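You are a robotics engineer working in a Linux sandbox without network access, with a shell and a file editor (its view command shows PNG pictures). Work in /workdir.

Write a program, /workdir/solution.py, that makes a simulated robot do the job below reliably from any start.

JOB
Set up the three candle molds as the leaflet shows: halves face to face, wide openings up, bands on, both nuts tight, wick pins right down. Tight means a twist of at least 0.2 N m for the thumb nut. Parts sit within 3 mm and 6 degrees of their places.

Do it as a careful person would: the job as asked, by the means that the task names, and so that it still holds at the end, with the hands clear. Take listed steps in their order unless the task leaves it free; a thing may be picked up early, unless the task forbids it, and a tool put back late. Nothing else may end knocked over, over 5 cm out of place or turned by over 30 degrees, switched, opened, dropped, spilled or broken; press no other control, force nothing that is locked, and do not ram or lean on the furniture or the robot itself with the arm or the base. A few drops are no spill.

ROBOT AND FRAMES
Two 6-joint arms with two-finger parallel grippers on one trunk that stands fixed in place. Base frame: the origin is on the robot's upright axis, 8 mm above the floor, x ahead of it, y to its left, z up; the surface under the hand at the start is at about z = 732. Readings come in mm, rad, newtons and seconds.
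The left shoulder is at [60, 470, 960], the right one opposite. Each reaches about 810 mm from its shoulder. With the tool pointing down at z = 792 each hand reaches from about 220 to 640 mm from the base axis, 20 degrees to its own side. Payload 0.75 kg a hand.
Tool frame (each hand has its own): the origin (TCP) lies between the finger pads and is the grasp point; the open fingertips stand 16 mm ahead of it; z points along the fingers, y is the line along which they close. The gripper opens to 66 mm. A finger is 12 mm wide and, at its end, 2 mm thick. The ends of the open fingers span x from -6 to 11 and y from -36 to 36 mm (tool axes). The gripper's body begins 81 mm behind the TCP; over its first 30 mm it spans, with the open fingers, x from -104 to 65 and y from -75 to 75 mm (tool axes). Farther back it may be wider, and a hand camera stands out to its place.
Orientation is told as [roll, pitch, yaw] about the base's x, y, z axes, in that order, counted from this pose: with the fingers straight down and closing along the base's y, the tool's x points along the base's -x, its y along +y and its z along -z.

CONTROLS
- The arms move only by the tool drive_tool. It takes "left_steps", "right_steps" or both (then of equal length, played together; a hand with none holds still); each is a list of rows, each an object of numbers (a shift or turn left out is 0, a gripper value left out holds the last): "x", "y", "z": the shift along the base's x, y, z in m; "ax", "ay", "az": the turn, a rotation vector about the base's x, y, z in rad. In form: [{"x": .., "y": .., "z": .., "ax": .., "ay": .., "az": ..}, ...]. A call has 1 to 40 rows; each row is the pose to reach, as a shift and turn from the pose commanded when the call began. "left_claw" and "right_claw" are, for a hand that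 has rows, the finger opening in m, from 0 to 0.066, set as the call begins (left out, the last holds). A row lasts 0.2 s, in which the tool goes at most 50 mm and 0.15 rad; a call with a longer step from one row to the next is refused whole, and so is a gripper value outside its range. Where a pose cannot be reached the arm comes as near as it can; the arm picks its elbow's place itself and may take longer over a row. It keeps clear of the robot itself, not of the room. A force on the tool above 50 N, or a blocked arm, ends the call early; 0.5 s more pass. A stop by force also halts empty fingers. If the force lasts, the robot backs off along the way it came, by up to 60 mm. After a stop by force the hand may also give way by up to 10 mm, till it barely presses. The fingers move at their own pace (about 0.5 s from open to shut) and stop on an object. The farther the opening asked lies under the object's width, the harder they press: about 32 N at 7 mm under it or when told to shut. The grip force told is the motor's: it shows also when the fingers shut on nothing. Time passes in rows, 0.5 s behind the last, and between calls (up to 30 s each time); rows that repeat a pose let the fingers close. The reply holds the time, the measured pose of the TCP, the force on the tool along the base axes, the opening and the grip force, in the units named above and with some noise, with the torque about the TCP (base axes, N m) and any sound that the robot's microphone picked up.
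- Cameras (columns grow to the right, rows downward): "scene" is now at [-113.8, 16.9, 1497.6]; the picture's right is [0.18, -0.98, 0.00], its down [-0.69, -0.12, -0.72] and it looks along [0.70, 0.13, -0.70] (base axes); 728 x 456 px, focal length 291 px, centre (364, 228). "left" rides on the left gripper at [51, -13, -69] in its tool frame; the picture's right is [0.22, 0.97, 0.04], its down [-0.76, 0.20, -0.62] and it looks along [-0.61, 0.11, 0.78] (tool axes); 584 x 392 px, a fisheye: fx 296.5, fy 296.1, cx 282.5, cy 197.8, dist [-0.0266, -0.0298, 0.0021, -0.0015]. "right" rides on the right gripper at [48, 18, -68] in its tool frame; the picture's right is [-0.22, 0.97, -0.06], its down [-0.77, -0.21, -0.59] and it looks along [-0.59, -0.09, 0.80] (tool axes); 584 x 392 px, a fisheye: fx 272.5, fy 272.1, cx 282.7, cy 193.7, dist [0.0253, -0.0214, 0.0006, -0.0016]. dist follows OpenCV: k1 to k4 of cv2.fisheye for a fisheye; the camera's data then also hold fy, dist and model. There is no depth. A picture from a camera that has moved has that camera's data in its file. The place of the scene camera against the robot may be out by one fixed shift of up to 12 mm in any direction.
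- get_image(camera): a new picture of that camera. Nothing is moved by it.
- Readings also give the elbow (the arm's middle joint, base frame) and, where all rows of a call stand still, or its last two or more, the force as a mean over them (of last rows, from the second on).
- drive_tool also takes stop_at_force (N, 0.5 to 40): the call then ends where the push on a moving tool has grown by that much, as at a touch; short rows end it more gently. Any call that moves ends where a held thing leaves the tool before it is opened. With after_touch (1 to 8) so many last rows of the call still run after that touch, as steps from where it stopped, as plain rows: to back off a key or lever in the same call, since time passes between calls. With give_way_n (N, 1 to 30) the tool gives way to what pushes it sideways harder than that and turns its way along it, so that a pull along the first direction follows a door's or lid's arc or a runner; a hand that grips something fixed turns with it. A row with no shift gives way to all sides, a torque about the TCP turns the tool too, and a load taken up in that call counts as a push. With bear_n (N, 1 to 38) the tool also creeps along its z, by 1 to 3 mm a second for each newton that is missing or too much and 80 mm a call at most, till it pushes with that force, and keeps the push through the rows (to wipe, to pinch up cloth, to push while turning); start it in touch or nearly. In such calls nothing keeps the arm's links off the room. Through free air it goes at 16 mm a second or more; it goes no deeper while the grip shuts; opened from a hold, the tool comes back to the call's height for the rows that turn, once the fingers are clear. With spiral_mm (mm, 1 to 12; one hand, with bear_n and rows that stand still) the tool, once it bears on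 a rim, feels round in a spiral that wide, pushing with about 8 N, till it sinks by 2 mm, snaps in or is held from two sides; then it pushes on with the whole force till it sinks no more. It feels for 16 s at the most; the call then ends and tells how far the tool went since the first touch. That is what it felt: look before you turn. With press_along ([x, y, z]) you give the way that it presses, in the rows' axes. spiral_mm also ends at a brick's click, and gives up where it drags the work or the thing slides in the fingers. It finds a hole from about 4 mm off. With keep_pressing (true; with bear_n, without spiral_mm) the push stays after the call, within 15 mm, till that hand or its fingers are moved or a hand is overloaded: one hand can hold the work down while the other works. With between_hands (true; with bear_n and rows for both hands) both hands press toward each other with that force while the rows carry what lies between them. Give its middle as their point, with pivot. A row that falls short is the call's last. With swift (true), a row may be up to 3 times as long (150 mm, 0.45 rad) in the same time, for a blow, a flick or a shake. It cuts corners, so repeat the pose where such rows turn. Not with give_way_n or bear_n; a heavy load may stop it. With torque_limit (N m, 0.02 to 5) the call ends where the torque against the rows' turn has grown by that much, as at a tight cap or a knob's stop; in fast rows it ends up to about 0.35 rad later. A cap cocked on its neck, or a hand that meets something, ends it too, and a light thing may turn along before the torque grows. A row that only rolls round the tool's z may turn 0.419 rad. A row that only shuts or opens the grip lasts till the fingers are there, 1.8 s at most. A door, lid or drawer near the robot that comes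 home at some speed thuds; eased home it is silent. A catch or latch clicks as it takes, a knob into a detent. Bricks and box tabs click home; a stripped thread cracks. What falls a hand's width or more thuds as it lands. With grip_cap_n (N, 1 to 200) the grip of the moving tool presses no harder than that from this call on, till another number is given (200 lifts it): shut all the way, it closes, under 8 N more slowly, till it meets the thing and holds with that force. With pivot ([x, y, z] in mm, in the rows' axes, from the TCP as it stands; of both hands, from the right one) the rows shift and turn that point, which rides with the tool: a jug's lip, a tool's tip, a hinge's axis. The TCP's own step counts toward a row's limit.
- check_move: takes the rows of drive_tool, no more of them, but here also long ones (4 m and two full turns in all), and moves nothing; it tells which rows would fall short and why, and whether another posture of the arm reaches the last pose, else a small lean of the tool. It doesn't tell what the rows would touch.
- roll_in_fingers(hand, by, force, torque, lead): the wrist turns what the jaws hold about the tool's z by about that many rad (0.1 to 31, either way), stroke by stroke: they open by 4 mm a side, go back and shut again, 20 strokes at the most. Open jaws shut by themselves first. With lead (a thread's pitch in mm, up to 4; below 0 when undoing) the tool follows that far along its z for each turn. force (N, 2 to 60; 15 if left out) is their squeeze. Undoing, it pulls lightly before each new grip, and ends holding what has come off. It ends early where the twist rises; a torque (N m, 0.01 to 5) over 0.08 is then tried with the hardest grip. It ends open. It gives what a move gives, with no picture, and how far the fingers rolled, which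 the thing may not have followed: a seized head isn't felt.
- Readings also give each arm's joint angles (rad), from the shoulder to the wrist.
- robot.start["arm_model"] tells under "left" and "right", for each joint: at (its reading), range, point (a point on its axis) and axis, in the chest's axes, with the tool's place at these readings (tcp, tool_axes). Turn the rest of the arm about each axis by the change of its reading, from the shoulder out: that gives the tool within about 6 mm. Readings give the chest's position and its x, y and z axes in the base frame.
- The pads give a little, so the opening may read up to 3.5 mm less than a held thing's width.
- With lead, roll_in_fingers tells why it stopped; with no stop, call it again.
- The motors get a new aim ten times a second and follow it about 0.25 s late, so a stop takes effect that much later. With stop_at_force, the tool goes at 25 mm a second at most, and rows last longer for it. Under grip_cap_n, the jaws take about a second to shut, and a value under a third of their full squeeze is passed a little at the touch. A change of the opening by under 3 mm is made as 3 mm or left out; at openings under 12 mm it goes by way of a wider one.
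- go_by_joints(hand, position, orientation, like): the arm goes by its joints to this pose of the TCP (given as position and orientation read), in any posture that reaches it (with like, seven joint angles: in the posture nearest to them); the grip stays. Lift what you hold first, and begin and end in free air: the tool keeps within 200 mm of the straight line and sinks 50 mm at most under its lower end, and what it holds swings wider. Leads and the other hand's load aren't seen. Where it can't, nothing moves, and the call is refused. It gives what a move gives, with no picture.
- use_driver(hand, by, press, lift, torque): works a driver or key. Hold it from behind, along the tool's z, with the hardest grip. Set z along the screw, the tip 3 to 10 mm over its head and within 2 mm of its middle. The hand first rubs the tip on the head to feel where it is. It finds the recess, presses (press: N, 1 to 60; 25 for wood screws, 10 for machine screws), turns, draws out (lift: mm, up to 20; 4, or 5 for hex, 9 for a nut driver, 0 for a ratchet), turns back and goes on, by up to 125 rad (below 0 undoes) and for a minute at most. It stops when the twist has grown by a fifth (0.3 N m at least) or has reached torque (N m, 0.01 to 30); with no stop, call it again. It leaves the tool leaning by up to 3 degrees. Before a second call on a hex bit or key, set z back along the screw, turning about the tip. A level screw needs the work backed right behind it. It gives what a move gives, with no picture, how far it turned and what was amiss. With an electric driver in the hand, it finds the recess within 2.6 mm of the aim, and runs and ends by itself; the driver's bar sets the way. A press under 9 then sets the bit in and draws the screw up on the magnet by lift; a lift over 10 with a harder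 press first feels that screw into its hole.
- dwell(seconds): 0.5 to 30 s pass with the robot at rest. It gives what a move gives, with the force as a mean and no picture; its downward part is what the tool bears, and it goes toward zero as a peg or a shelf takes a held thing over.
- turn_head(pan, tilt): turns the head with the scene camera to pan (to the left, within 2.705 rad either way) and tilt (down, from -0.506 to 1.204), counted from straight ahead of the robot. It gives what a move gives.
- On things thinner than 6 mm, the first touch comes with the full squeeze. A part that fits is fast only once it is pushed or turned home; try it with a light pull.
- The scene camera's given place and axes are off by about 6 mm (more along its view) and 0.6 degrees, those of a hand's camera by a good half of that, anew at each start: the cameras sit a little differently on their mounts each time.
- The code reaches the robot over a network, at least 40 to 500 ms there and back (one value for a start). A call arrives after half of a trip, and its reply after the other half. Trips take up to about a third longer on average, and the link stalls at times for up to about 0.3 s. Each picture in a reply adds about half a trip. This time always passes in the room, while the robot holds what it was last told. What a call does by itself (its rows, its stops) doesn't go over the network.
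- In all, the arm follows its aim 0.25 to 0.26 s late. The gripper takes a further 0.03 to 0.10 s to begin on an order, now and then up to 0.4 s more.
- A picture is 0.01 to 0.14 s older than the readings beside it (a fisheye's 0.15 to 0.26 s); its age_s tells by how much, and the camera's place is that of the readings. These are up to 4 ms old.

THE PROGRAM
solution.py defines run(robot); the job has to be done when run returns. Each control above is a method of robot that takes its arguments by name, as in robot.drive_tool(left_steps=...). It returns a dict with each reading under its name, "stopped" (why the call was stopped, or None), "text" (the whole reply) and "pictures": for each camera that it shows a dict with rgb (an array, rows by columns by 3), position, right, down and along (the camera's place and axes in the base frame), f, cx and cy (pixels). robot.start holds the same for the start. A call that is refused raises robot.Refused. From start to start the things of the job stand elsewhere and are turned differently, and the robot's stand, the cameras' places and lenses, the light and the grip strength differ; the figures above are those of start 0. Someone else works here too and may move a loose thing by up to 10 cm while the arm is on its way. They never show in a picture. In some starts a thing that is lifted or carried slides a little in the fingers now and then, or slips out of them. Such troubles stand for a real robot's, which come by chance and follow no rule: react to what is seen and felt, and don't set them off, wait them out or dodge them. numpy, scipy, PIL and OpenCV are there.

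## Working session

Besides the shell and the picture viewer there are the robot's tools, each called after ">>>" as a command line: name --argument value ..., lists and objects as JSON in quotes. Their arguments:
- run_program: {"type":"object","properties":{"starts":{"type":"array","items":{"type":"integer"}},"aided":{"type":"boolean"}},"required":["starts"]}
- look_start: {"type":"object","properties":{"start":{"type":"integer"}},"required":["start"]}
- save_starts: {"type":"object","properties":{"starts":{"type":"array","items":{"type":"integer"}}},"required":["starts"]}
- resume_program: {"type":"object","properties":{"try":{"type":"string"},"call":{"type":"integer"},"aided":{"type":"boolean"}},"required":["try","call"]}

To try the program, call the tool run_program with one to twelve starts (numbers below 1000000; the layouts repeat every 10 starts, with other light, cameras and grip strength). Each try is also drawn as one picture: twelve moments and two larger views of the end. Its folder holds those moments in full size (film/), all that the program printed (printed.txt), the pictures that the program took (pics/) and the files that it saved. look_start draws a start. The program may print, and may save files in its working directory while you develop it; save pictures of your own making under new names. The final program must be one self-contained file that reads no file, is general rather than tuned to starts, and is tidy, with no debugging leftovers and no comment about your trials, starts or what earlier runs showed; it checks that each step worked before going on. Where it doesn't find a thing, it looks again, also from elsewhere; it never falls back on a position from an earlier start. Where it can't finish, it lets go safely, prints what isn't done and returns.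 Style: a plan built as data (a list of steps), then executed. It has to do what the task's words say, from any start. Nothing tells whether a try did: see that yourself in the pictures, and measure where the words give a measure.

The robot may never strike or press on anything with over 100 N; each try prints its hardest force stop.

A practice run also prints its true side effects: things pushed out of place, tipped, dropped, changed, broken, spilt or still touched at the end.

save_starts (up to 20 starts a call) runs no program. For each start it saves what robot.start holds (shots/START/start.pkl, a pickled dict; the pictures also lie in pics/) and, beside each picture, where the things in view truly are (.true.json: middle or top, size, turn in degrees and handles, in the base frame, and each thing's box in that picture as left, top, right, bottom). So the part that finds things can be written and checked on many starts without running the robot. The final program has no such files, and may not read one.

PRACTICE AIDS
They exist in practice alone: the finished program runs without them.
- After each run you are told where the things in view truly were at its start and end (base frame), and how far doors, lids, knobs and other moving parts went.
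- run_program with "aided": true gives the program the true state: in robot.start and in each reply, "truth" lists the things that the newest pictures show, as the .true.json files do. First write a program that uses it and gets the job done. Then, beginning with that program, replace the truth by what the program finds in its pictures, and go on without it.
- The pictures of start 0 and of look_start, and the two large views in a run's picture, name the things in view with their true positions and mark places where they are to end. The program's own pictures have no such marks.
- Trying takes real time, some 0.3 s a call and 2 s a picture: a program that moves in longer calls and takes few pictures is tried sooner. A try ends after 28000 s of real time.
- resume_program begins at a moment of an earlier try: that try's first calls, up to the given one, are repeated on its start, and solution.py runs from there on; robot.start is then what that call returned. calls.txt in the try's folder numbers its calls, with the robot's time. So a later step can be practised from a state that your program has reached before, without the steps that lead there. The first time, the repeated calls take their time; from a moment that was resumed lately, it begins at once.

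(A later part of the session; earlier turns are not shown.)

```bash
cd /workdir && ls . src dev runs && wc -l src/*.py && cat src/a_geometry.py src/b_shapes.py
```

```text
.:
dev
old
pics
runs
shots
solution.py
src
start0
v

dev:
ba.py
build.py
cam0.pkl
cam3.pkl
cam5.pkl
cam8.pkl
camba0.pkl
camba3.pkl
camba5.pkl
camba8.pkl
camposes.py
data.py
fingcal.py
fingfit.py
harness.py
kin.py
load.py
mont.py
ortho.py
stiff.py
stiff2.py
stiff3.py
t_hand.py
t_survey.py
top.py
truth.py
x_settle.py
xlib.py

runs:
002_start1
003_start0
004_start0
005_start0
005_start1
005_start2
005_start3
005_start4
005_start5
005_start6
005_start7
005_start8
005_start9
006_start0
007_start0
008_start0
008_start3
008_start5
008_start8
009_start15
010_start0
010_start8

src:
a_geometry.py
b_shapes.py
c_vision.py
d_belief.py
e_arms.py
f_scene.py
g_rig.py
  159 src/a_geometry.py
  217 src/b_shapes.py
  266 src/c_vision.py
  132 src/d_belief.py
  100 src/e_arms.py
  127 src/f_scene.py
   51 src/g_rig.py
 1052 total
import itertools
from collections import namedtuple

import cv2
import numpy as np
from scipy import ndimage
from scipy.linalg import block_diag
from scipy.spatial import ConvexHull

# --------------------------------------------------------------------------
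# Poses (4 x 4 matrices, mm) and arm kinematics
# --------------------------------------------------------------------------

DEG = np.pi / 180
X, Y, Z = np.eye(3)
HANDS = ("left", "right")
TABLE_ROUGHLY = 736
TOOL_DOWN = np.diag([-1.0, 1.0, -1.0])
norm = np.linalg.norm


def unit(v):
    v = np.asarray(v, float)
    return v / np.maximum(norm(v, axis=-1, keepdims=True), 1e-12)


def rot(vector):
    return cv2.Rodrigues(np.array(vector, float))[0]


def rotvec(R):
    axis = np.array([R[2, 1] - R[1, 2], R[0, 2] - R[2, 0], R[1, 0] - R[0, 1]]) / 2
    sine, cosine = norm(axis), (np.trace(R) - 1) / 2
    if sine < 1e-6:
        return axis if cosine > 0 else np.pi * unit((R + np.eye(3))[np.argmax(np.diag(R))])
    return axis / sine * np.arctan2(sine, cosine)


def skew(v):
    return np.array([[0, -v[2], v[1]], [v[2], 0, -v[0]], [-v[1], v[0], 0]])


def pose(p=(0, 0, 0), R=None):
    T = np.eye(4)
    T[:3, 3] = p
    if R is not None:
        T[:3, :3] = R
    return T


def inverse(T):
    return pose(-T[:3, 3] @ T[:3, :3], T[:3, :3].T)


def apply(T, points):
    return np.asarray(points, float) @ T[:3, :3].T + T[:3, 3]


def shifted(T, by):
    return pose(T[:3, 3] + by, T[:3, :3])


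def turned(T, vector, about):
    R = rot(vector)
    return pose(about - R @ about, R) @ T


def exp(step):
    return pose(step[:3], rot(step[3:6]))


def log(T):
    return np.r_[T[:3, 3], rotvec(T[:3, :3])]


def adjoint(T):
    A = np.zeros((6, 6))
    A[:3, :3] = A[3:, 3:] = T[:3, :3]
    A[:3, 3:] = skew(T[:3, 3]) @ T[:3, :3]
    return A


def spread(mm, degrees):
    """Covariance of a pose from its standard deviations."""
    return np.diag(np.r_[np.ones(3) * mm, np.ones(3) * DEG * degrees] ** 2)


def angle(u, v):
    return np.arccos(np.clip(unit(u) @ unit(v), -1, 1))


def heading(v):
    return np.arctan2(v[1], v[0])


def wrap(a, period=2 * np.pi):
    return (a + period / 2) % period - period / 2


def ramp(value, low, high):
    return np.clip((value - low) / (high - low), 0, 1)


def read_pose(reply, side):
    roll, pitch, yaw = reply[side + "_orientation"]
    return pose(reply[side + "_position"], rot(yaw * Z) @ rot(pitch * Y) @ rot(roll * X) @ TOOL_DOWN)


class Linkage:
    """Waist, shoulder, elbow, forearm roll, wrist pitch and tool roll of one arm."""

    AXES = (Z, Y, Y, Z, Y, Z)

    def __init__(self, start, side):
        model = start["arm_model"][side]
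        points = np.array(model["point"])
        self.shoulder = points[1] + np.round(start["chest position"])
        self.upper = norm(points[3] - points[1])
        self.fore = norm(points[5] - points[3])
        self.hand = norm(model["tcp"] - points[5])
        self.bend = angle(points[3] - points[1], Z) - model["at"][1]
        self.limits = np.delete(model["range"], 2, axis=0)
        self.links = [0 * Z, self.upper * rot(self.bend * Y) @ Z, self.fore * Z, 0 * Z, 0 * Z, self.hand * Z]

    def chain(self, q):
        """The tool pose, the joints' places and the joints' axes."""
        p, R = self.shoulder, np.eye(3)
        places, axes = [], []
        for value, axis, link in zip(q, self.AXES, self.links):
            places.append(p)
            axes.append(R @ axis)
            R = R @ rot(value * axis)
            p = p + R @ link
        return pose(p, R), np.array(places), np.array(axes)

    def forward(self, q):
        return self.chain(q)[0]

    def motion(self, q):
        """How the tool moves, in its own frame, with each joint."""
        T, places, axes = self.chain(q)
        return np.c_[np.cross(axes, T[:3, 3] - places) @ T[:3, :3], axes @ T[:3, :3]].T

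    def joints(self, T):
        """Elbow-up joint angles for a tool pose; a pose out of reach gives a straight elbow."""
        wrist = T[:3, 3] - self.hand * T[:3, 2] - self.shoulder
        span = max(norm(wrist), 50.0)
        slope = angle(wrist, Z)
        a, b = self.upper, self.fore
        upper = slope - np.arccos(min(1, (a * a + span * span - b * b) / (2 * a * span)))
        fore = slope + np.arccos(min(1, (b * b + span * span - a * a) / (2 * b * span)))
        M = (rot(heading(wrist) * Z) @ rot(fore * Y)).T @ T[:3, :3]
        return np.array([heading(wrist), upper - self.bend, fore - upper + self.bend,
                         heading(M[:, 2]), angle(M[:, 2], Z), np.arctan2(M[2, 1], -M[2, 0])])

    def slack(self, q):
        """How far (rad) the joints are from their ends, a straight elbow and a straight wrist."""
        return min((q - self.limits[:, 0]).min(), (self.limits[:, 1] - q).min(),
                   q[2] - self.bend - 0.15, q[4] - 0.08)
# --------------------------------------------------------------------------
# Shapes of the parts and of the hand
# --------------------------------------------------------------------------

# Sizes hold for a kit whose base is 300 long; the kit's scale is measured.
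# A part's origin is the middle of its underside, its x the long way.
SOCKETS, STUDS = (-85, 0, 85), (-135, 135)
SOCKET_FLOOR, BASE_TOP, STUD_TOP = 10, 20, 148
LEDGE = 66

PLAIN, BLUE, BROWN, BRASS, RED, WHITE, BLACK, HOLLOW, STEEL = range(9)


class Solid:
    """A convex body, as its corners and its bounding planes."""

    def __init__(self, corners, planes=None):
        self.corners = np.array(corners, float)
        self.planes = np.unique(ConvexHull(self.corners).equations.round(5), axis=0) if planes is None else planes
        self.centre = self.corners.mean(0)
        self.radius = norm(self.corners - self.centre, axis=1).max()

    def placed(self, T, scale=1.0):
        normals = self.planes[:, :3] @ T[:3, :3].T
        return Solid(apply(T, scale * self.corners), np.c_[normals, scale * self.planes[:, 3] - normals @ T[:3, 3]])

    def distance(self, points):
        """Roughly how far each point lies outside."""
        return (self.planes[:, :3] @ points.T + self.planes[:, 3:]).max(0)


def block(low, high):
    return Solid(list(itertools.product(*zip(low, high))))


class Shape:
    """A part's outline, as points along its edges, and the solids that it is made of.

    Each point has the edge's direction, the normals of the two faces that meet there,
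    a signed radius where it stands for the side of a cylinder, its length of edge and its look.
    """

    def __init__(self, look, step):
        self.look, self.step = look, step
        self.rows, self.solids = [], []

    def edge(self, p, q, first, second, look=None, radius=0.0):
        p, q = np.array(p, float), np.array(q, float)
        count = max(2, round(norm(q - p) / self.step))
        for t in (np.arange(count) + 0.5) / count:
            self.rows.append(np.r_[p + t * (q - p), unit(q - p), first, second, radius,
                                   norm(q - p) / count, self.look if look is None else look])

    def frame(self, low, high, z, up, out=1, look=None):
        (x0, y0), (x1, y1) = low[:2], high[:2]
        self.edge((x0, y0, z), (x1, y0, z), up * Z, -out * Y, look)
        self.edge((x0, y1, z), (x1, y1, z), up * Z, out * Y, look)
        self.edge((x0, y0, z), (x0, y1, z), up * Z, -out * X, look)
        self.edge((x1, y0, z), (x1, y1, z), up * Z, out * X, look)

    def box(self, low, high, solid=True):
        self.frame(low, high, low[2], -1)
        self.frame(low, high, high[2], 1)
        for (x, sx), (y, sy) in itertools.product(((low[0], -1), (high[0], 1)), ((low[1], -1), (high[1], 1))):
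            self.edge((x, y, low[2]), (x, y, high[2]), sx * X, sy * Y)
        if solid:
            self.solids.append(block(low, high))

    def rim(self, centre, radius, up, out=1, look=None, arc=2 * np.pi):
        count = max(10, round(arc * radius / self.step))
        for a in (np.arange(count) + 0.5) / count * arc:
            radial = np.array([np.cos(a), np.sin(a), 0])
            self.rows.append(np.r_[centre + radius * radial, np.cross(Z, radial), up * Z, out * radial, 0,
                                   arc * radius / count, self.look if look is None else look])

    def rod(self, x, z0, z1, radius, look=None):
        for side in (-1, 1):
            self.edge((x, 0, z0), (x, 0, z1), 0 * Z, 0 * Z, look, side * radius)
        self.solids.append(Solid([(x + radius * np.cos(a), radius * np.sin(a), z)
                                  for a in np.arange(10) * np.pi / 5 for z in (z0, z1)]))

    def erase(self, where):
        self.rows = [row for row in self.rows if not where(*row[:3])]

    def scaled(self, scale=1.0):
        """The finished shape at that scale."""
        self.rows = rows = np.asarray(self.rows)
        shape = Shape(self.look, self.step)
        shape.along, shape.first, shape.second = (rows[:, i:i + 3] for i in (3, 6, 9))
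        shape.points, shape.radius, shape.length = scale * rows[:, :3], scale * rows[:, 12], scale * rows[:, 13]
        shape.looks = rows[:, 14].astype(int)
        shape.solids = [solid.placed(np.eye(4), scale) for solid in self.solids]
        shape.corners = np.vstack([solid.corners for solid in shape.solids] or [shape.points])
        shape.low, shape.high = shape.corners.min(0), shape.corners.max(0)
        shape.middle = (shape.low + shape.high) / 2
        return shape


def base_shape():
    shape = Shape(PLAIN, 5)
    shape.box((-150, -36, 0), (150, 36, BASE_TOP))
    shape.erase(lambda x, y, z: z == 0)
    for x in SOCKETS:
        shape.frame((x - 21.6, -19.6), (x + 21.6, 19.6), BASE_TOP, 1, -1, HOLLOW)
    for x in STUDS:
        shape.rod(x, BASE_TOP, STUD_TOP, 4, STEEL)
    return shape


def half_shape():
    """The groove faces -y; the ledge for the band is on the back."""
    shape = Shape(BLUE, 3)
    shape.box((-21, -9.5, 0), (21, 9.5, 90))
    shape.erase(lambda x, y, z: z > 89 and y < 0 and abs(x) < 11.5)
    shape.rim((0, -9.5, 90), 11, 1, -1, HOLLOW, np.pi)
    for x in (-11, 11):
        shape.edge((x, -9.5, 30), (x, -9.5, 89), -Y, -Y, PLAIN)
    shape.solids.append(block((-16, 9.5, LEDGE - 4), (16, 12.5, LEDGE)))
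    return shape


def band_shape():
    shape = Shape(BROWN, 4)
    shape.box((-24.8, -22.9, 0), (24.8, 22.9, 14), solid=False)
    shape.frame((-21.8, -19.9), (21.8, 19.9), 14, 1, -1)
    shape.frame((-21.8, -19.9), (21.8, 19.9), 0, -1, -1)
    for side in (-1, 1):
        shape.solids += [block((-24.8, side * 19.9, 0), (24.8, side * 22.9, 14)),
                         block((side * 21.8, -22.9, 0), (side * 24.8, 22.9, 14))]
    return shape


def plate_shape():
    shape = Shape(WHITE, 5)
    shape.box((-150, -26, 0), (150, 26, 8))
    shape.step = 2.5
    for x in SOCKETS + STUDS:
        shape.rim((x, 0, 8), 4.4 if x in STUDS else 10.5, 1, -1, HOLLOW)
    return shape


def bridge_shape():
    shape = Shape(BLACK, 4)
    shape.box((-150, -8, 14), (150, 8, 26))
    for x in STUDS:
        shape.box((x - 12, -8, 0), (x + 12, 8, 14))
    shape.erase(lambda x, y, z: z == 14 and 122 < abs(x) < 149)
    for x in SOCKETS + STUDS:
        shape.rim((x, 0, 26), 4.4 if x in STUDS else 2.3, 1, -1, PLAIN)
    return shape


def nut_shape():
    shape = Shape(BRASS, 2.5)
    shape.rod(0, 3, 14, 14)
    shape.rim((0, 0, 3), 14, -1)
    shape.rim((0, 0, 14), 14, 1)
    shape.rim((0, 0, 14), 4, 1, -1, PLAIN)
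    shape.solids.append(block((-5, -5, 0), (5, 5, 3)))
    return shape


def pin_shape():
    shape = Shape(RED, 2.5)
    shape.rod(0, 124, 138, 7.5)
    shape.rim((0, 0, 124), 7.5, -1)
    shape.rim((0, 0, 138), 7.5, 1)
    shape.rod(0, 0, 124, 1.5, STEEL)
    return shape


# One finger in the tool frame, y counted outward from the edge with which it grips.
TIP = np.array([3.2, 0.0, 15.25])
FINGER = (
    [(8.1, 0, 15.25), (-1.7, 0, 15.25), (8.1, 2.1, 15.25), (-1.7, 2.1, 15.25), (19.3, 5.5, -40), (19.3, 26.3, -40),
     (-26.5, 6.9, -54), (-21.5, 26.3, -40), (-21, 7, -81), (-21, 27, -81), (21, 7, -81), (21, 27, -81)],
    [(x, y, z) for y in (6, 27) for x, z in ((19, -38), (26, -44), (28.5, -51), (26, -58), (19, -61))],
)
FINGERS = [(side, Solid(np.array(piece) * (1, side, 1))) for side in (-1, 1) for piece in FINGER]
HAND_BODY = [block((-35, -60, -200), (35, 60, -81)), block((-104, -30, -160), (0, 30, -81)),
             block((0, -35, -125), (68, 35, -62))]


def hand_solids(opening):
    return [solid.placed(pose(side * opening / 2 * Y)) for side, solid in FINGERS] + HAND_BODY


def fingers_shape(opening):
    """The edges of both fingers that a hand camera sees against the background."""
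    shape = Shape(BLACK, 2.0)
    corners = np.array([(8.1, 0, 15.25), (-1.67, 0, 15.23), (-25.09, 6.52, -50),
                        (8.1, 2.11, 15.25), (16.21, 19.73, -25)])
    for side in (-1, 1):
        front, back, root, outer, flank = (corners + (0, opening / 2, 0)) * (1, side, 1)
        inward = unit((0, -side, -0.1))
        shape.edge(front, back, inward, Z)
        shape.edge(back, root, inward, unit((-1, 0, 0.35)))
        shape.edge(outer, flank, unit((1, 0, 0.2)), unit((0, side, 0.43)))
    return shape.scaled()


def turns(axis, *degrees):
    return [rot(d * DEG * np.asarray(axis)) for d in degrees]


# count: how many there are; yaws: the headings to try; rests: which ways up it may lie, the usual first;
# lean, raised: how far (degrees, mm) it may tilt or lie above the table; twins: turns that look much alike.
Kind = namedtuple("Kind", "shape count yaws rests lean raised twins")
KINDS = {
    "plate": Kind(plate_shape(), 1, range(0, 180, 3), turns(X, 0), 2, 20, []),
    "bridge": Kind(bridge_shape(), 1, range(0, 180, 3), turns(X, 0, 90, -90, 180), 2, 10, []),
    "base": Kind(base_shape(), 1, range(0, 180, 3), turns(X, 0), 0.1, 0.2, []),
    "half": Kind(half_shape(), 6, range(0, 360, 20), turns(X, 0, 90, -90, 180) + turns(Y, 90, -90), 2, 8, turns(Z, 180)),
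    "pin": Kind(pin_shape(), 3, range(0, 360, 10), turns(X, 0, 87), 3, 15, []),
    "nut": Kind(nut_shape(), 2, range(1), turns(X, 0), 4, 10, []),
    "band": Kind(band_shape(), 3, range(0, 90, 10), turns(X, 0), 6, 10, turns(Z, 90)),
}
```

```bash
cd /workdir && cat src/c_vision.py
```

```text
# --------------------------------------------------------------------------
# Pictures, and fitting a shape's outline to them
# --------------------------------------------------------------------------

# Per look: how much redness, yellowness and log brightness speak for it,
# the least such level inside the part, and the step across an edge that counts in full.
CUES = np.array([
    (0, 0, 0, -9, 1), (-1, 0, 0, 0.16, 0.15), (1, 0, -0.1, 0.2, 0.1), (0, 1, -0.1, 0.3, 0.15), (1, 0, 0, 0.27, 0.15),
    (0, 0, 1, -9, 0.15), (0, 0, -1, -9, 0.2), (0, 0, 1, -9, 0.06), (0, 0, 0, -9, 1)], np.float32)
DIRECTIONS, WIDEST_SHIFT = 16, 100


class View:
    """One picture with its lens."""

    def __init__(self, picture):
        self.rgb = cv2.GaussianBlur(np.asarray(picture["rgb"], np.float32), (0, 0), 0.6)
        self.focal = np.array([picture["f"], picture.get("fy", picture["f"])])
        self.centre = np.array([picture["cx"], picture["cy"]]) - 0.5
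        self.lens = np.array(picture["dist"]) if picture.get("model") == "fisheye" else None
        u, _, v = np.linalg.svd(np.array([picture[k] for k in ("right", "down", "along")]).T)
        self.given = pose(picture["position"], u @ v)
        self.size = np.array(self.rgb.shape[1::-1])
        r, g, b = cv2.split(cv2.GaussianBlur(self.rgb, (0, 0), 0.6))
        self.tones = cv2.merge([(r - g) / (r + g + 12), (g - b) / (g + b + 12), np.log((r + g + b + 30) / 400)])
        soft = cv2.GaussianBlur(self.tones, (0, 0), 0.9)
        self.slopes = [cv2.Sobel(soft, -1, dx, 1 - dx, scale=0.5) for dx in (1, 0)]
        self.responses = {}

    def project(self, points):
        """Pixels of points given in the camera frame."""
        flat, depth = points[..., :2], points[..., 2:]
        if self.lens is None:
            return flat / np.maximum(depth, 1e-3) * self.focal + self.centre
        radius = np.sqrt((flat * flat).sum(-1, keepdims=True)) + 1e-9
        theta = np.arctan2(radius, depth)
        t, k = np.minimum(theta, 1.2) ** 2, self.lens
        bent = theta * (1 + t * (k[0] + t * (k[1] + t * (k[2] + t * k[3]))))
        return flat * (bent / radius) * self.focal + self.centre

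    def shows(self, points, margin=4):
        pixels = self.project(points)
        inside = ((pixels > margin) & (pixels < self.size - 1 - margin)).all(-1)
        return inside & (points[..., 2] > (0.52 + margin / 350) * norm(points, axis=-1))

    @staticmethod
    def sample(image, pixels):
        return cv2.remap(image, np.asarray(pixels, np.float32), None, cv2.INTER_LINEAR,
                         borderMode=cv2.BORDER_REPLICATE)

    def response(self, look, direction):
        """A padded map of how much each pixel looks like an edge of that look facing that way."""
        if (look, direction) not in self.responses:
            nx, ny, _ = map(float, rot(direction * 2 * np.pi / DIRECTIONS * Z)[:, 0])
            steps = -nx * self.slopes[0] - ny * self.slopes[1]
            mix, (level, full) = CUES[look, :3], CUES[look, 3:]
            if mix.any():
                inside = np.roll(self.tones @ mix, (round(2.5 * ny), round(2.5 * nx)), (0, 1))
                strength = np.maximum(steps @ mix, 0) / full * ramp(inside, level - 0.1, level + 0.02)
            else:
                strength = np.maximum.reduce(cv2.split(np.abs(steps))) / 0.15
            self.responses[look, direction] = np.pad((255 * strength / (strength + 0.6)).astype("u1"), 2 * WIDEST_SHIFT)
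        return self.responses[look, direction]


def hidden(points, solids, margin=0.0, short=0.0):
    """Which points lie behind one of the solids (all in the camera frame)."""
    result = np.zeros(len(points), bool)
    ends = 1 - short / norm(points, axis=1)
    for solid in solids:
        rate = solid.planes[:, :3] @ points.T + 1e-9
        cross = (margin - solid.planes[:, 3:]) / rate
        enter = np.where(rate < 0, cross, 0).max(0)
        leave = np.where(rate > 0, cross, 9).min(0)
        result |= np.maximum(enter, 0) < np.minimum(leave, ends)
    return result


def in_the_way(solids, points):
    """Those of the solids that may hide one of the points (all in the camera frame)."""
    rays = unit(points)
    return [solid for solid in solids
            if solid.centre @ solid.centre - max(0, (rays @ solid.centre).max()) ** 2 < (solid.radius + 15) ** 2]


class Outline:
    """The edge points of a shape that show in a view when it lies at T in the camera frame."""

    def __init__(self, view, shape, T, screens=()):
        sight = unit(inverse(T)[:3, 3] - shape.points)
        side = unit(np.cross(shape.along, sight))
        curved = shape.radius != 0
        local = shape.points + side * shape.radius[:, None]
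        first, second = (sight * shape.first).sum(1), (sight * shape.second).sum(1)
        points = apply(T, local)
        keep = np.flatnonzero(curved | (np.maximum(first, second) > 0.03))
        keep = keep[~hidden(points[keep], [solid.placed(T) for solid in shape.solids], -0.3)]
        facing = len(keep)
        keep = keep[view.shows(points[keep])]
        keep = keep[~hidden(points[keep], screens, 0.6, 3.0)]
        self.count, self.share = len(keep), len(keep) / max(facing, 1)
        self.local, points, looks = local[keep], points[keep], shape.looks[keep]
        self.border = (curved | (np.minimum(first, second) < 0.03))[keep] | (looks == HOLLOW)
        self.looks = np.where(self.border, looks, PLAIN)
        self.pixels = view.project(points)
        slide = np.stack([view.project(points + 0.01 * axis) - self.pixels for axis in T[:3, :3].T], -1) / 0.01
        along = np.einsum("nij,nj->ni", slide, shape.along[keep])
        outward = np.where(curved[:, None], side * shape.radius[:, None],
                           np.where(((first > second) | (shape.looks == HOLLOW))[:, None], shape.second, shape.first))
        self.normals = unit(along[:, ::-1] * (1, -1))
        across = np.einsum("ni,nij->nj", self.normals, slide)
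        flip = np.where((across * outward[keep]).sum(1) < 0, -1.0, 1.0)[:, None]
        self.normals, across = self.normals * flip, across * flip
        self.jacobian = np.c_[across, np.cross(self.local, across)]
        self.flow = np.concatenate([slide, np.cross(self.local[:, None], slide)], -1)
        self.length = np.minimum(norm(along, axis=1) * shape.length[keep], 10)
        self.weight = self.length * np.where(self.border & (looks != STEEL), 1, 0.35)

    def scores(self, view, span):
        """How well the outline lies on edges when shifted by up to span pixels down and right."""
        directions = np.rint(heading(self.normals.T) * DIRECTIONS / (2 * np.pi)).astype(int) % DIRECTIONS
        corners = np.rint(self.pixels).astype(int) + 2 * WIDEST_SHIFT - span
        total = np.zeros((2 * span + 1, 2 * span + 1), np.uint16)
        picks = np.searchsorted(np.cumsum(self.weight), (np.arange(80) + 0.5) / 80 * self.weight.sum())
        for (col, row), look, direction in zip(corners[picks].tolist(), self.looks[picks], directions[picks]):
            total += view.response(look, direction)[row:row + len(total), col:col + len(total)]
        return total / (255.0 * len(picks))

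    def edges(self, view, reach):
        """The likeliest edges across each point: their offsets (pixels) and their quality."""
        offsets = np.arange(-reach - 3, reach + 4)
        line = self.pixels[:, None] + offsets[:, None] * self.normals[:, None]
        beside = (self.normals[:, ::-1] * (1, -1) * np.minimum(self.length / 3, 2)[:, None])[:, None]
        rgb = sum(view.sample(view.rgb, line + k * beside) for k in (-1, 0, 1)) / 3
        slope = norm(rgb[:, 3:-1] - rgb[:, 1:-3], axis=2)
        before, here, after = slope[:, :-2], slope[:, 1:-1], slope[:, 2:]
        mix, level, full = np.split(CUES[self.looks], (3, 4), axis=1)
        tone = np.einsum("nkc,nc->nk", view.sample(view.tones, line), mix)
        inner, outer = tone[:, 1:-5], tone[:, 5:-1]
        cue = ramp(inner, level - 0.1, level + 0.02) * (0.1 + 0.9 * ramp(inner - outer, 0, full))
        quality = ramp(here, 2.5, 12) * np.where(mix.any(1)[:, None], cue, 1) * ((here >= before) & (here > after))
        best = np.argsort(-quality * (1 + here / (here + 40)), axis=1)[:, :4]
        exact = offsets[3:-3] + 0.5 * (after - before) / np.maximum(2 * here - before - after, 1e-6)
        return np.take_along_axis(np.clip(exact, -99, 99), best, 1), np.take_along_axis(quality, best, 1)


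class Fit:
    """A shape's pose in the camera frame, refined from a guess by pulling its outline onto edges.

    score is the share of the outline that lies on fitting edges, extent the outline's length in pixels,
    share how much of it is in plain sight, and information the inverse covariance from the picture alone.
    """

    def __init__(self, view, shape, prior, cov, screens, start=None, reach=6):
        self.T = prior if start is None else start
        self.score = self.extent = self.share = self.surprise = 0.0
        stiffness = block_diag(np.linalg.inv(cov), 1 / 0.25 ** 2)
        for width, blurs in ((reach + 3, np.geomspace(reach / 1.6, 1.2, 6)), (4, (1.5, 1.2, 1)), (3, (0.9, 0.8, 0.8))):
            outline = Outline(view, shape, self.T, screens)
            if outline.count < 8:
                return
            offsets, quality = outline.edges(view, width)
            J = np.c_[outline.jacobian, outline.border]
            strayed = np.r_[log(inverse(prior) @ self.T), 0]
            step = np.zeros(7)
            for blur in blurs:
                pull = quality * np.exp(-0.5 * ((offsets - (J @ step)[:, None]) / blur) ** 2)
                sharp = pull ** 2 + 1e-12
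                target = (sharp * offsets).sum(1) / sharp.sum(1)
                found = pull.max(1)
                weight = outline.weight * found / (found + 0.25) / 2.0
                normal, right = (J.T * weight) @ J, (J.T * weight) @ target
                step = np.linalg.solve(normal + stiffness, right - stiffness @ strayed)
            self.T = self.T @ exp(step)
        right = right - normal @ step - stiffness[6] * step[6]
        through = normal[:6, 6] / (normal[6, 6] + stiffness[6, 6])
        self.information = normal[:6, :6] - np.outer(through, normal[6, :6])
        self.gradient = right[:6] - through * right[6]
        self.extent, self.share = outline.weight.sum(), outline.share
        self.score = outline.weight @ np.minimum(1.3 * found, 1) / self.extent
        strayed = log(inverse(prior) @ self.T)
        self.surprise = strayed @ stiffness[:6, :6] @ strayed
        self.outline, self.found = outline, found  # DEV

    def merit(self):
        return self.score - 0.004 * self.surprise


def peaks(scores, least):
    """The shifts (right, down) at which a square map of scores has peaks, best first, with their scores."""
    rows, cols = np.nonzero((scores == ndimage.maximum_filter(scores, 5)) & (scores > least))
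    return [(np.array([cols[i], rows[i]]) - len(scores) // 2, scores[rows[i], cols[i]])
            for i in np.argsort(-scores[rows, cols])]


def match(view, shape, prior, cov, screens):
    """The best fit within what the covariance allows, trying shifts across the picture first."""
    screens = in_the_way(screens, apply(prior, shape.points))
    outline = Outline(view, shape, prior, screens)
    if outline.count < 8:
        return Fit(view, shape, prior, cov, screens)
    flow = outline.flow.mean(0)
    wander = flow @ cov @ flow.T + 0.25 * np.eye(2)
    gain = cov @ flow.T @ np.linalg.inv(wander)
    left = np.einsum("ni,ij,nj->n", outline.jacobian, cov - gain @ flow @ cov, outline.jacobian)
    reach = int(np.clip(2 + 1.5 * np.sqrt(left.mean()), 3, 12))
    span = int(min(3.5 * np.sqrt(wander.diagonal().max()), WIDEST_SHIFT))
    starts = [prior]
    if span > 3:
        shifts = np.stack(np.meshgrid(*[np.arange(-span, span + 1)] * 2), -1)
        scores = outline.scores(view, span) - 0.004 * (shifts @ np.linalg.inv(wander) * shifts).sum(-1)
        starts = [prior @ exp(gain @ shift) for shift, _ in peaks(scores, scores.max() - 0.1)[:4]]
    return max((Fit(view, shape, prior, cov, screens, start, reach) for start in starts), key=Fit.merit)


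def search(view, camera, shape, rests, spots, screens):
    """Poses, likeliest first, in which a shape may rest over the spots; rests are its poses over the origin."""
    to_camera, guesses = inverse(camera), []
    telling = shape.points[shape.looks == shape.look].mean(0)
    mix, level = CUES[shape.look, :3], CUES[shape.look, 3]
    coloured = ndimage.maximum_filter(view.tones @ mix > level, 21 if shape.look == BROWN else 5)
    cell = 36 if view.lens is None else 56
    for rest in rests:
        points = apply(to_camera, spots + apply(rest, telling))
        seen = np.flatnonzero(view.shows(points))
        pixels = np.rint(view.project(points[seen])).astype(int)
        likely = coloured[pixels[:, 1], pixels[:, 0]]
        cells = pixels[likely] // cell @ (1, 100)
        for number in np.unique(cells):
            T = shifted(rest, spots[seen[likely][cells == number]].mean(0))
            near = in_the_way(screens, apply(to_camera @ T, shape.corners))
            outline = Outline(view, shape, to_camera @ T, near)
            if outline.share < 0.5:
                continue
            flow = (outline.flow.mean(0)[:, :3] @ T[:3, :3].T)[:, :2]
            for shift, score in peaks(outline.scores(view, round(0.6 * cell)), 0.25)[:3]:
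                guesses.append((score, shifted(T, np.r_[np.linalg.solve(flow, shift), 0])))
    return [T for _, T in sorted(guesses, key=lambda guess: -guess[0])]


def find_mount(shots, given):
    """A hand camera's pose in the tool frame, from (view, opening) pairs that show the fingers."""
    prior = inverse(given)
    shots = [(view, fingers_shape(opening)) for view, opening in shots]
    shifts = np.array(list(itertools.product(np.arange(-11, 11.1, 0.5), repeat=3)))
    scores = -0.02 * (shifts ** 2).sum(1)
    for view, shape in shots:
        outline = Outline(view, shape, prior)
        directions = np.rint(heading(outline.normals.T) * DIRECTIONS / (2 * np.pi)).astype(int) % DIRECTIONS
        for point, direction in zip(outline.local[::3], directions[::3]):
            col, row = np.rint(view.project(apply(prior, point + shifts))).astype(int).T + 2 * WIDEST_SHIFT
            scores += view.response(BLACK, direction)[row, col] / 255
    T = prior @ pose(shifts[scores.argmax()])
    stiffness = np.linalg.inv(adjoint(given) @ spread(4, 0.25) @ adjoint(given).T)
    for reach in (6, 4, 3, 3):
        normal, right = stiffness.copy(), -stiffness @ log(inverse(prior) @ T)
        for view, shape in shots:
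            outline = Outline(view, shape, T)
            offsets, quality = outline.edges(view, reach)
            weights = quality ** 2 / (1 + (3 * offsets / reach) ** 2)
            offset = np.take_along_axis(offsets, weights.argmax(1)[:, None], 1)[:, 0]
            weighted = outline.jacobian.T * weights.max(1) * outline.border / (reach / 2) ** 2
            normal += weighted @ outline.jacobian
            right += weighted @ offset
        T = T @ exp(np.linalg.solve(normal, right))
    return inverse(T)
```

```bash
cd /workdir && cat src/d_belief.py src/e_arms.py
```

```text
# --------------------------------------------------------------------------
# What is known: one Kalman filter over the arms' errors, the cameras and the parts
# --------------------------------------------------------------------------

class Belief:
    """The joint covariance of a changing set of unknowns, six numbers each."""

    def __init__(self):
        self.unknowns, self.cov = [], np.zeros((0, 0))

    def absorb(self, compare, information, gradient=0):
        """Take in an observation; compare() tells how far it lies from the estimate, and its Jacobian."""
        total = np.zeros(len(self.cov))
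        for _ in range(3):
            miss, J = compare()
            shared = self.cov @ J.T
            gain = shared @ np.linalg.inv(np.eye(len(J)) + information @ J @ shared)
            step = gain @ (gradient + information @ (miss + J @ total)) - total
            for unknown, part in zip(self.unknowns, step.reshape(-1, 6)):
                unknown.nudge(part)
            total += step
            if np.abs(step).max() < 1:
                break
        self.cov -= gain @ information @ shared.T
        self.cov = (self.cov + self.cov.T) / 2


class Unknown:
    def __init__(self, belief, value, cov):
        self.belief, self.value = belief, value
        belief.unknowns.append(self)
        belief.cov = block_diag(belief.cov, cov)

    def span(self):
        start = 6 * self.belief.unknowns.index(self)
        return slice(start, start + 6)

    def own(self):
        return np.eye(6, len(self.belief.cov), self.span().start)

    def nudge(self, step):
        self.value = self.value + step

    def loosen(self, noise):
        self.belief.cov[self.span(), self.span()] += noise

    def renew(self, J, noise=0):
        """From now on this unknown's error is J times the errors so far, plus noise."""
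        cov, span = self.belief.cov, self.span()
        shared = J @ cov
        cov[span], cov[:, span] = shared, shared.T
        cov[span, span] = shared @ J.T + noise

    def forget(self):
        self.belief.cov = np.delete(np.delete(self.belief.cov, self.span(), 0), self.span(), 1)
        self.belief.unknowns.remove(self)


class Frame(Unknown):
    """An uncertain pose in its parent's frame, or in the robot's base frame if it has no parent."""

    def __init__(self, belief, parent, T, cov):
        super().__init__(belief, T, cov)
        self.parent = parent

    def nudge(self, step):
        self.value = self.value @ exp(step)

    def pose(self):
        return self.value if self.parent is None else self.parent.pose() @ self.value

    def jacobian(self):
        return self.own() + (0 if self.parent is None else adjoint(inverse(self.value)) @ self.parent.jacobian())

    def seen_from(self, other):
        """The pose in another frame, and its Jacobian."""
        if other is None:
            return self.pose(), self.jacobian()
        T = inverse(other.pose()) @ self.pose()
        return T, self.jacobian() - adjoint(inverse(T)) @ other.jacobian()

    def attach(self, parent):
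        self.value, J = self.seen_from(parent)
        self.parent = parent
        self.renew(J)


class Kit(Unknown):
    """What all parts share: their scale and the height of the table."""

    def __init__(self, belief):
        super().__init__(belief, np.array([1.0, TABLE_ROUGHLY, 0, 0, 0, 0]), np.diag([0.05, 12, 0, 0, 0, 0]) ** 2)
        self.shapes, self.shapes_scale = {}, 0

    scale = property(lambda self: self.value[0])
    table = property(lambda self: self.value[1])

    def shape(self, name):
        if abs(self.scale - self.shapes_scale) > 1e-4:
            self.shapes, self.shapes_scale = {}, self.scale
        if name not in self.shapes:
            self.shapes[name] = KINDS[name].shape.scaled(self.shapes_scale)
        return self.shapes[name]


class Part(Frame):
    """One part; trust rises with each picture that shows it where it is thought to be, and falls otherwise."""

    def __init__(self, kit, name, T):
        super().__init__(kit.belief, None, T, np.eye(6))
        self.kit, self.name, self.trust, self.seat = kit, name, 0, None
        self.renew(np.outer(np.r_[T[2, :3], 0, 0, 0], kit.own()[1]), resting_cov(kit, name, T, 40, 30))

    shape = property(lambda self: self.kit.shape(self.name))

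    def middle(self):
        return apply(self.pose(), self.shape.middle)

    def solids(self):
        T = self.pose()
        return [solid.placed(T) for solid in self.shape.solids]

    def shake(self, mm, degrees, about=None):
        """Allow for its having moved by about that much along and about the base frame's axes."""
        A = adjoint(inverse(self.pose()) @ pose(self.middle() if about is None else about))
        self.loosen(A @ spread(mm, degrees) @ A.T)


def resting_cov(kit, name, T, mm, degrees):
    kind = KINDS[name]
    A = adjoint(inverse(T) @ pose(apply(T, kit.shape(name).middle * (1, 1, name != "base"))))
    return A @ spread((mm, mm, kind.raised), (kind.lean, kind.lean, degrees)) @ A.T
# --------------------------------------------------------------------------
# The arms
# --------------------------------------------------------------------------

JOINT_OFFSET = np.array([0.02, 0.01, 0.012, 0.05, 0.05, 0.05])
JOINT_DRIFT = np.array([0.7, 0.8, 0.8, 1.5, 1.5, 3.0]) / 1000
JOINT_FRICTION = np.array([1.8, 10.5, 6.5, 3.0, 3.8, 3.0]) / 1000
WIDE_OPEN = 66


class Arm(Linkage):
    """One arm. Its true joint angles are the read ones plus a fixed offset and a drift that changes as it moves.

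    The joints are soft: each comes to rest behind its command by its sag and its friction.
    trim is what has been found of that lag beyond the usual.
    """

    def __init__(self, belief, start, side):
        super().__init__(start, side)
        self.side, self.held = side, None
        self.offset = Unknown(belief, np.zeros(6), np.diag(JOINT_OFFSET ** 2))
        self.drift = Unknown(belief, np.zeros(6), np.diag(JOINT_DRIFT ** 2))
        self.reading = self.joints(read_pose(start, side))
        self.signs = np.sign((np.delete(start["arm_model"][side]["axis"], 2, 0) * self.chain(self.reading)[2]).sum(1))
        self.command = self.reading + 0.7 * self.sag(self.reading)
        self.trim, self.way, self.friction = np.zeros(6), np.zeros(6), JOINT_FRICTION.copy()
        self.opening = start[side + "_gripper_width"]
        self.camera = Frame(belief, self, inverse(read_pose(start, side)) @ View(start["pictures"][side]).given,
                            np.zeros((6, 6)))

    def read(self, reply):
        """Merge the read tool pose and the read joint angles."""
        q = self.joints(read_pose(reply, self.side))
        J = self.motion(q) / np.array([0.1] * 3 + [0.0009] * 3)[:, None]
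        apart = wrap(self.signs * np.delete(reply[self.side + "_joint angles"], 2) - q)
        if np.abs(apart).max() < 0.02:
            q = q + np.linalg.solve(J.T @ J * 0.0006 ** 2 + np.eye(6), apart)
        kept = np.exp(-norm(q - self.reading) / 0.8 - min(0.02, 10 * norm(q - self.reading)))
        self.drift.value = kept * self.drift.value
        self.drift.renew(kept * self.drift.own(), np.diag((1 - kept ** 2) * JOINT_DRIFT ** 2))
        self.reading, self.opening = q, reply[self.side + "_gripper_width"]

    def angles(self):
        return self.reading + self.offset.value + self.drift.value

    def pose(self):
        return self.forward(self.angles())

    def jacobian(self):
        return self.motion(self.angles()) @ (self.offset.own() + self.drift.own())

    def solids(self):
        T = self.pose()
        return [solid.placed(T) for solid in hand_solids(self.opening)]

    def sag(self, q):
        T, places, _ = self.chain(q)
        out = (apply(T, -110 * Z) - places) @ rot(q[0] * Z)[:, 0]
        return np.array([0, -3.6e-5 * out[1], -3.2e-5 * out[2], 0, 0, 0])

    def commands(self, path):
        """The commands that take the arm through these true joint angles."""
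        last, commands = self.angles(), []
        for q in path:
            moving = np.abs(q - last) > 0.0006
            self.way = np.where(moving, np.sign(q - last), self.way)
            last = np.where(moving, q, last)
            commands.append(q - self.offset.value - self.drift.value
                            + self.sag(q) + self.friction * self.way + self.trim)
        return commands

    def note_lag(self, wanted, gain=0.6):
        """Learn from where the arm came to rest in free air."""
        lag = np.clip(wanted - self.angles(), -0.02, 0.02)
        self.trim = np.clip(self.trim + gain * lag, -0.06, 0.06)
        self.friction = np.clip(self.friction + 0.1 * gain * lag * self.way, 0.4 * JOINT_FRICTION, 2 * JOINT_FRICTION)

    def rows(self, commands):
        """The commands as rows of drive_tool."""
        origin, rows = self.forward(self.command), []
        for T in map(self.forward, commands):
            step = np.r_[(T[:3, 3] - origin[:3, 3]) / 1000, rotvec(T[:3, :3] @ origin[:3, :3].T)]
            rows.append(dict(zip(("x", "y", "z", "ax", "ay", "az"), step.tolist())))
        self.command = commands[-1]
        return rows

    def stride(self, q0, q1, mm, rad):
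        """How many rows of at most that length lie between two postures."""
        steps = np.array([self.motion(q) @ (q1 - q0) for q in np.linspace(q0, q1, 3)])
        return int(max(norm(steps[:, :3], axis=1).max() / mm, norm(steps[:, 3:], axis=1).max() / rad)) + 1

    def swing(self, q0, q1):
        """A path that is straight in the joints."""
        return list(np.linspace(q0, q1, self.stride(q0, q1, 42, 0.13) + 1)[1:])

    def line(self, T0, T1, mm=20):
        """A path that is straight in the room."""
        step = log(inverse(T0) @ T1)
        count = int(max(norm(step[:3]) / mm, norm(step[3:]) / 0.1)) + 1
        return [self.joints(T0 @ exp(step * (i + 1) / count)) for i in range(count)]
```

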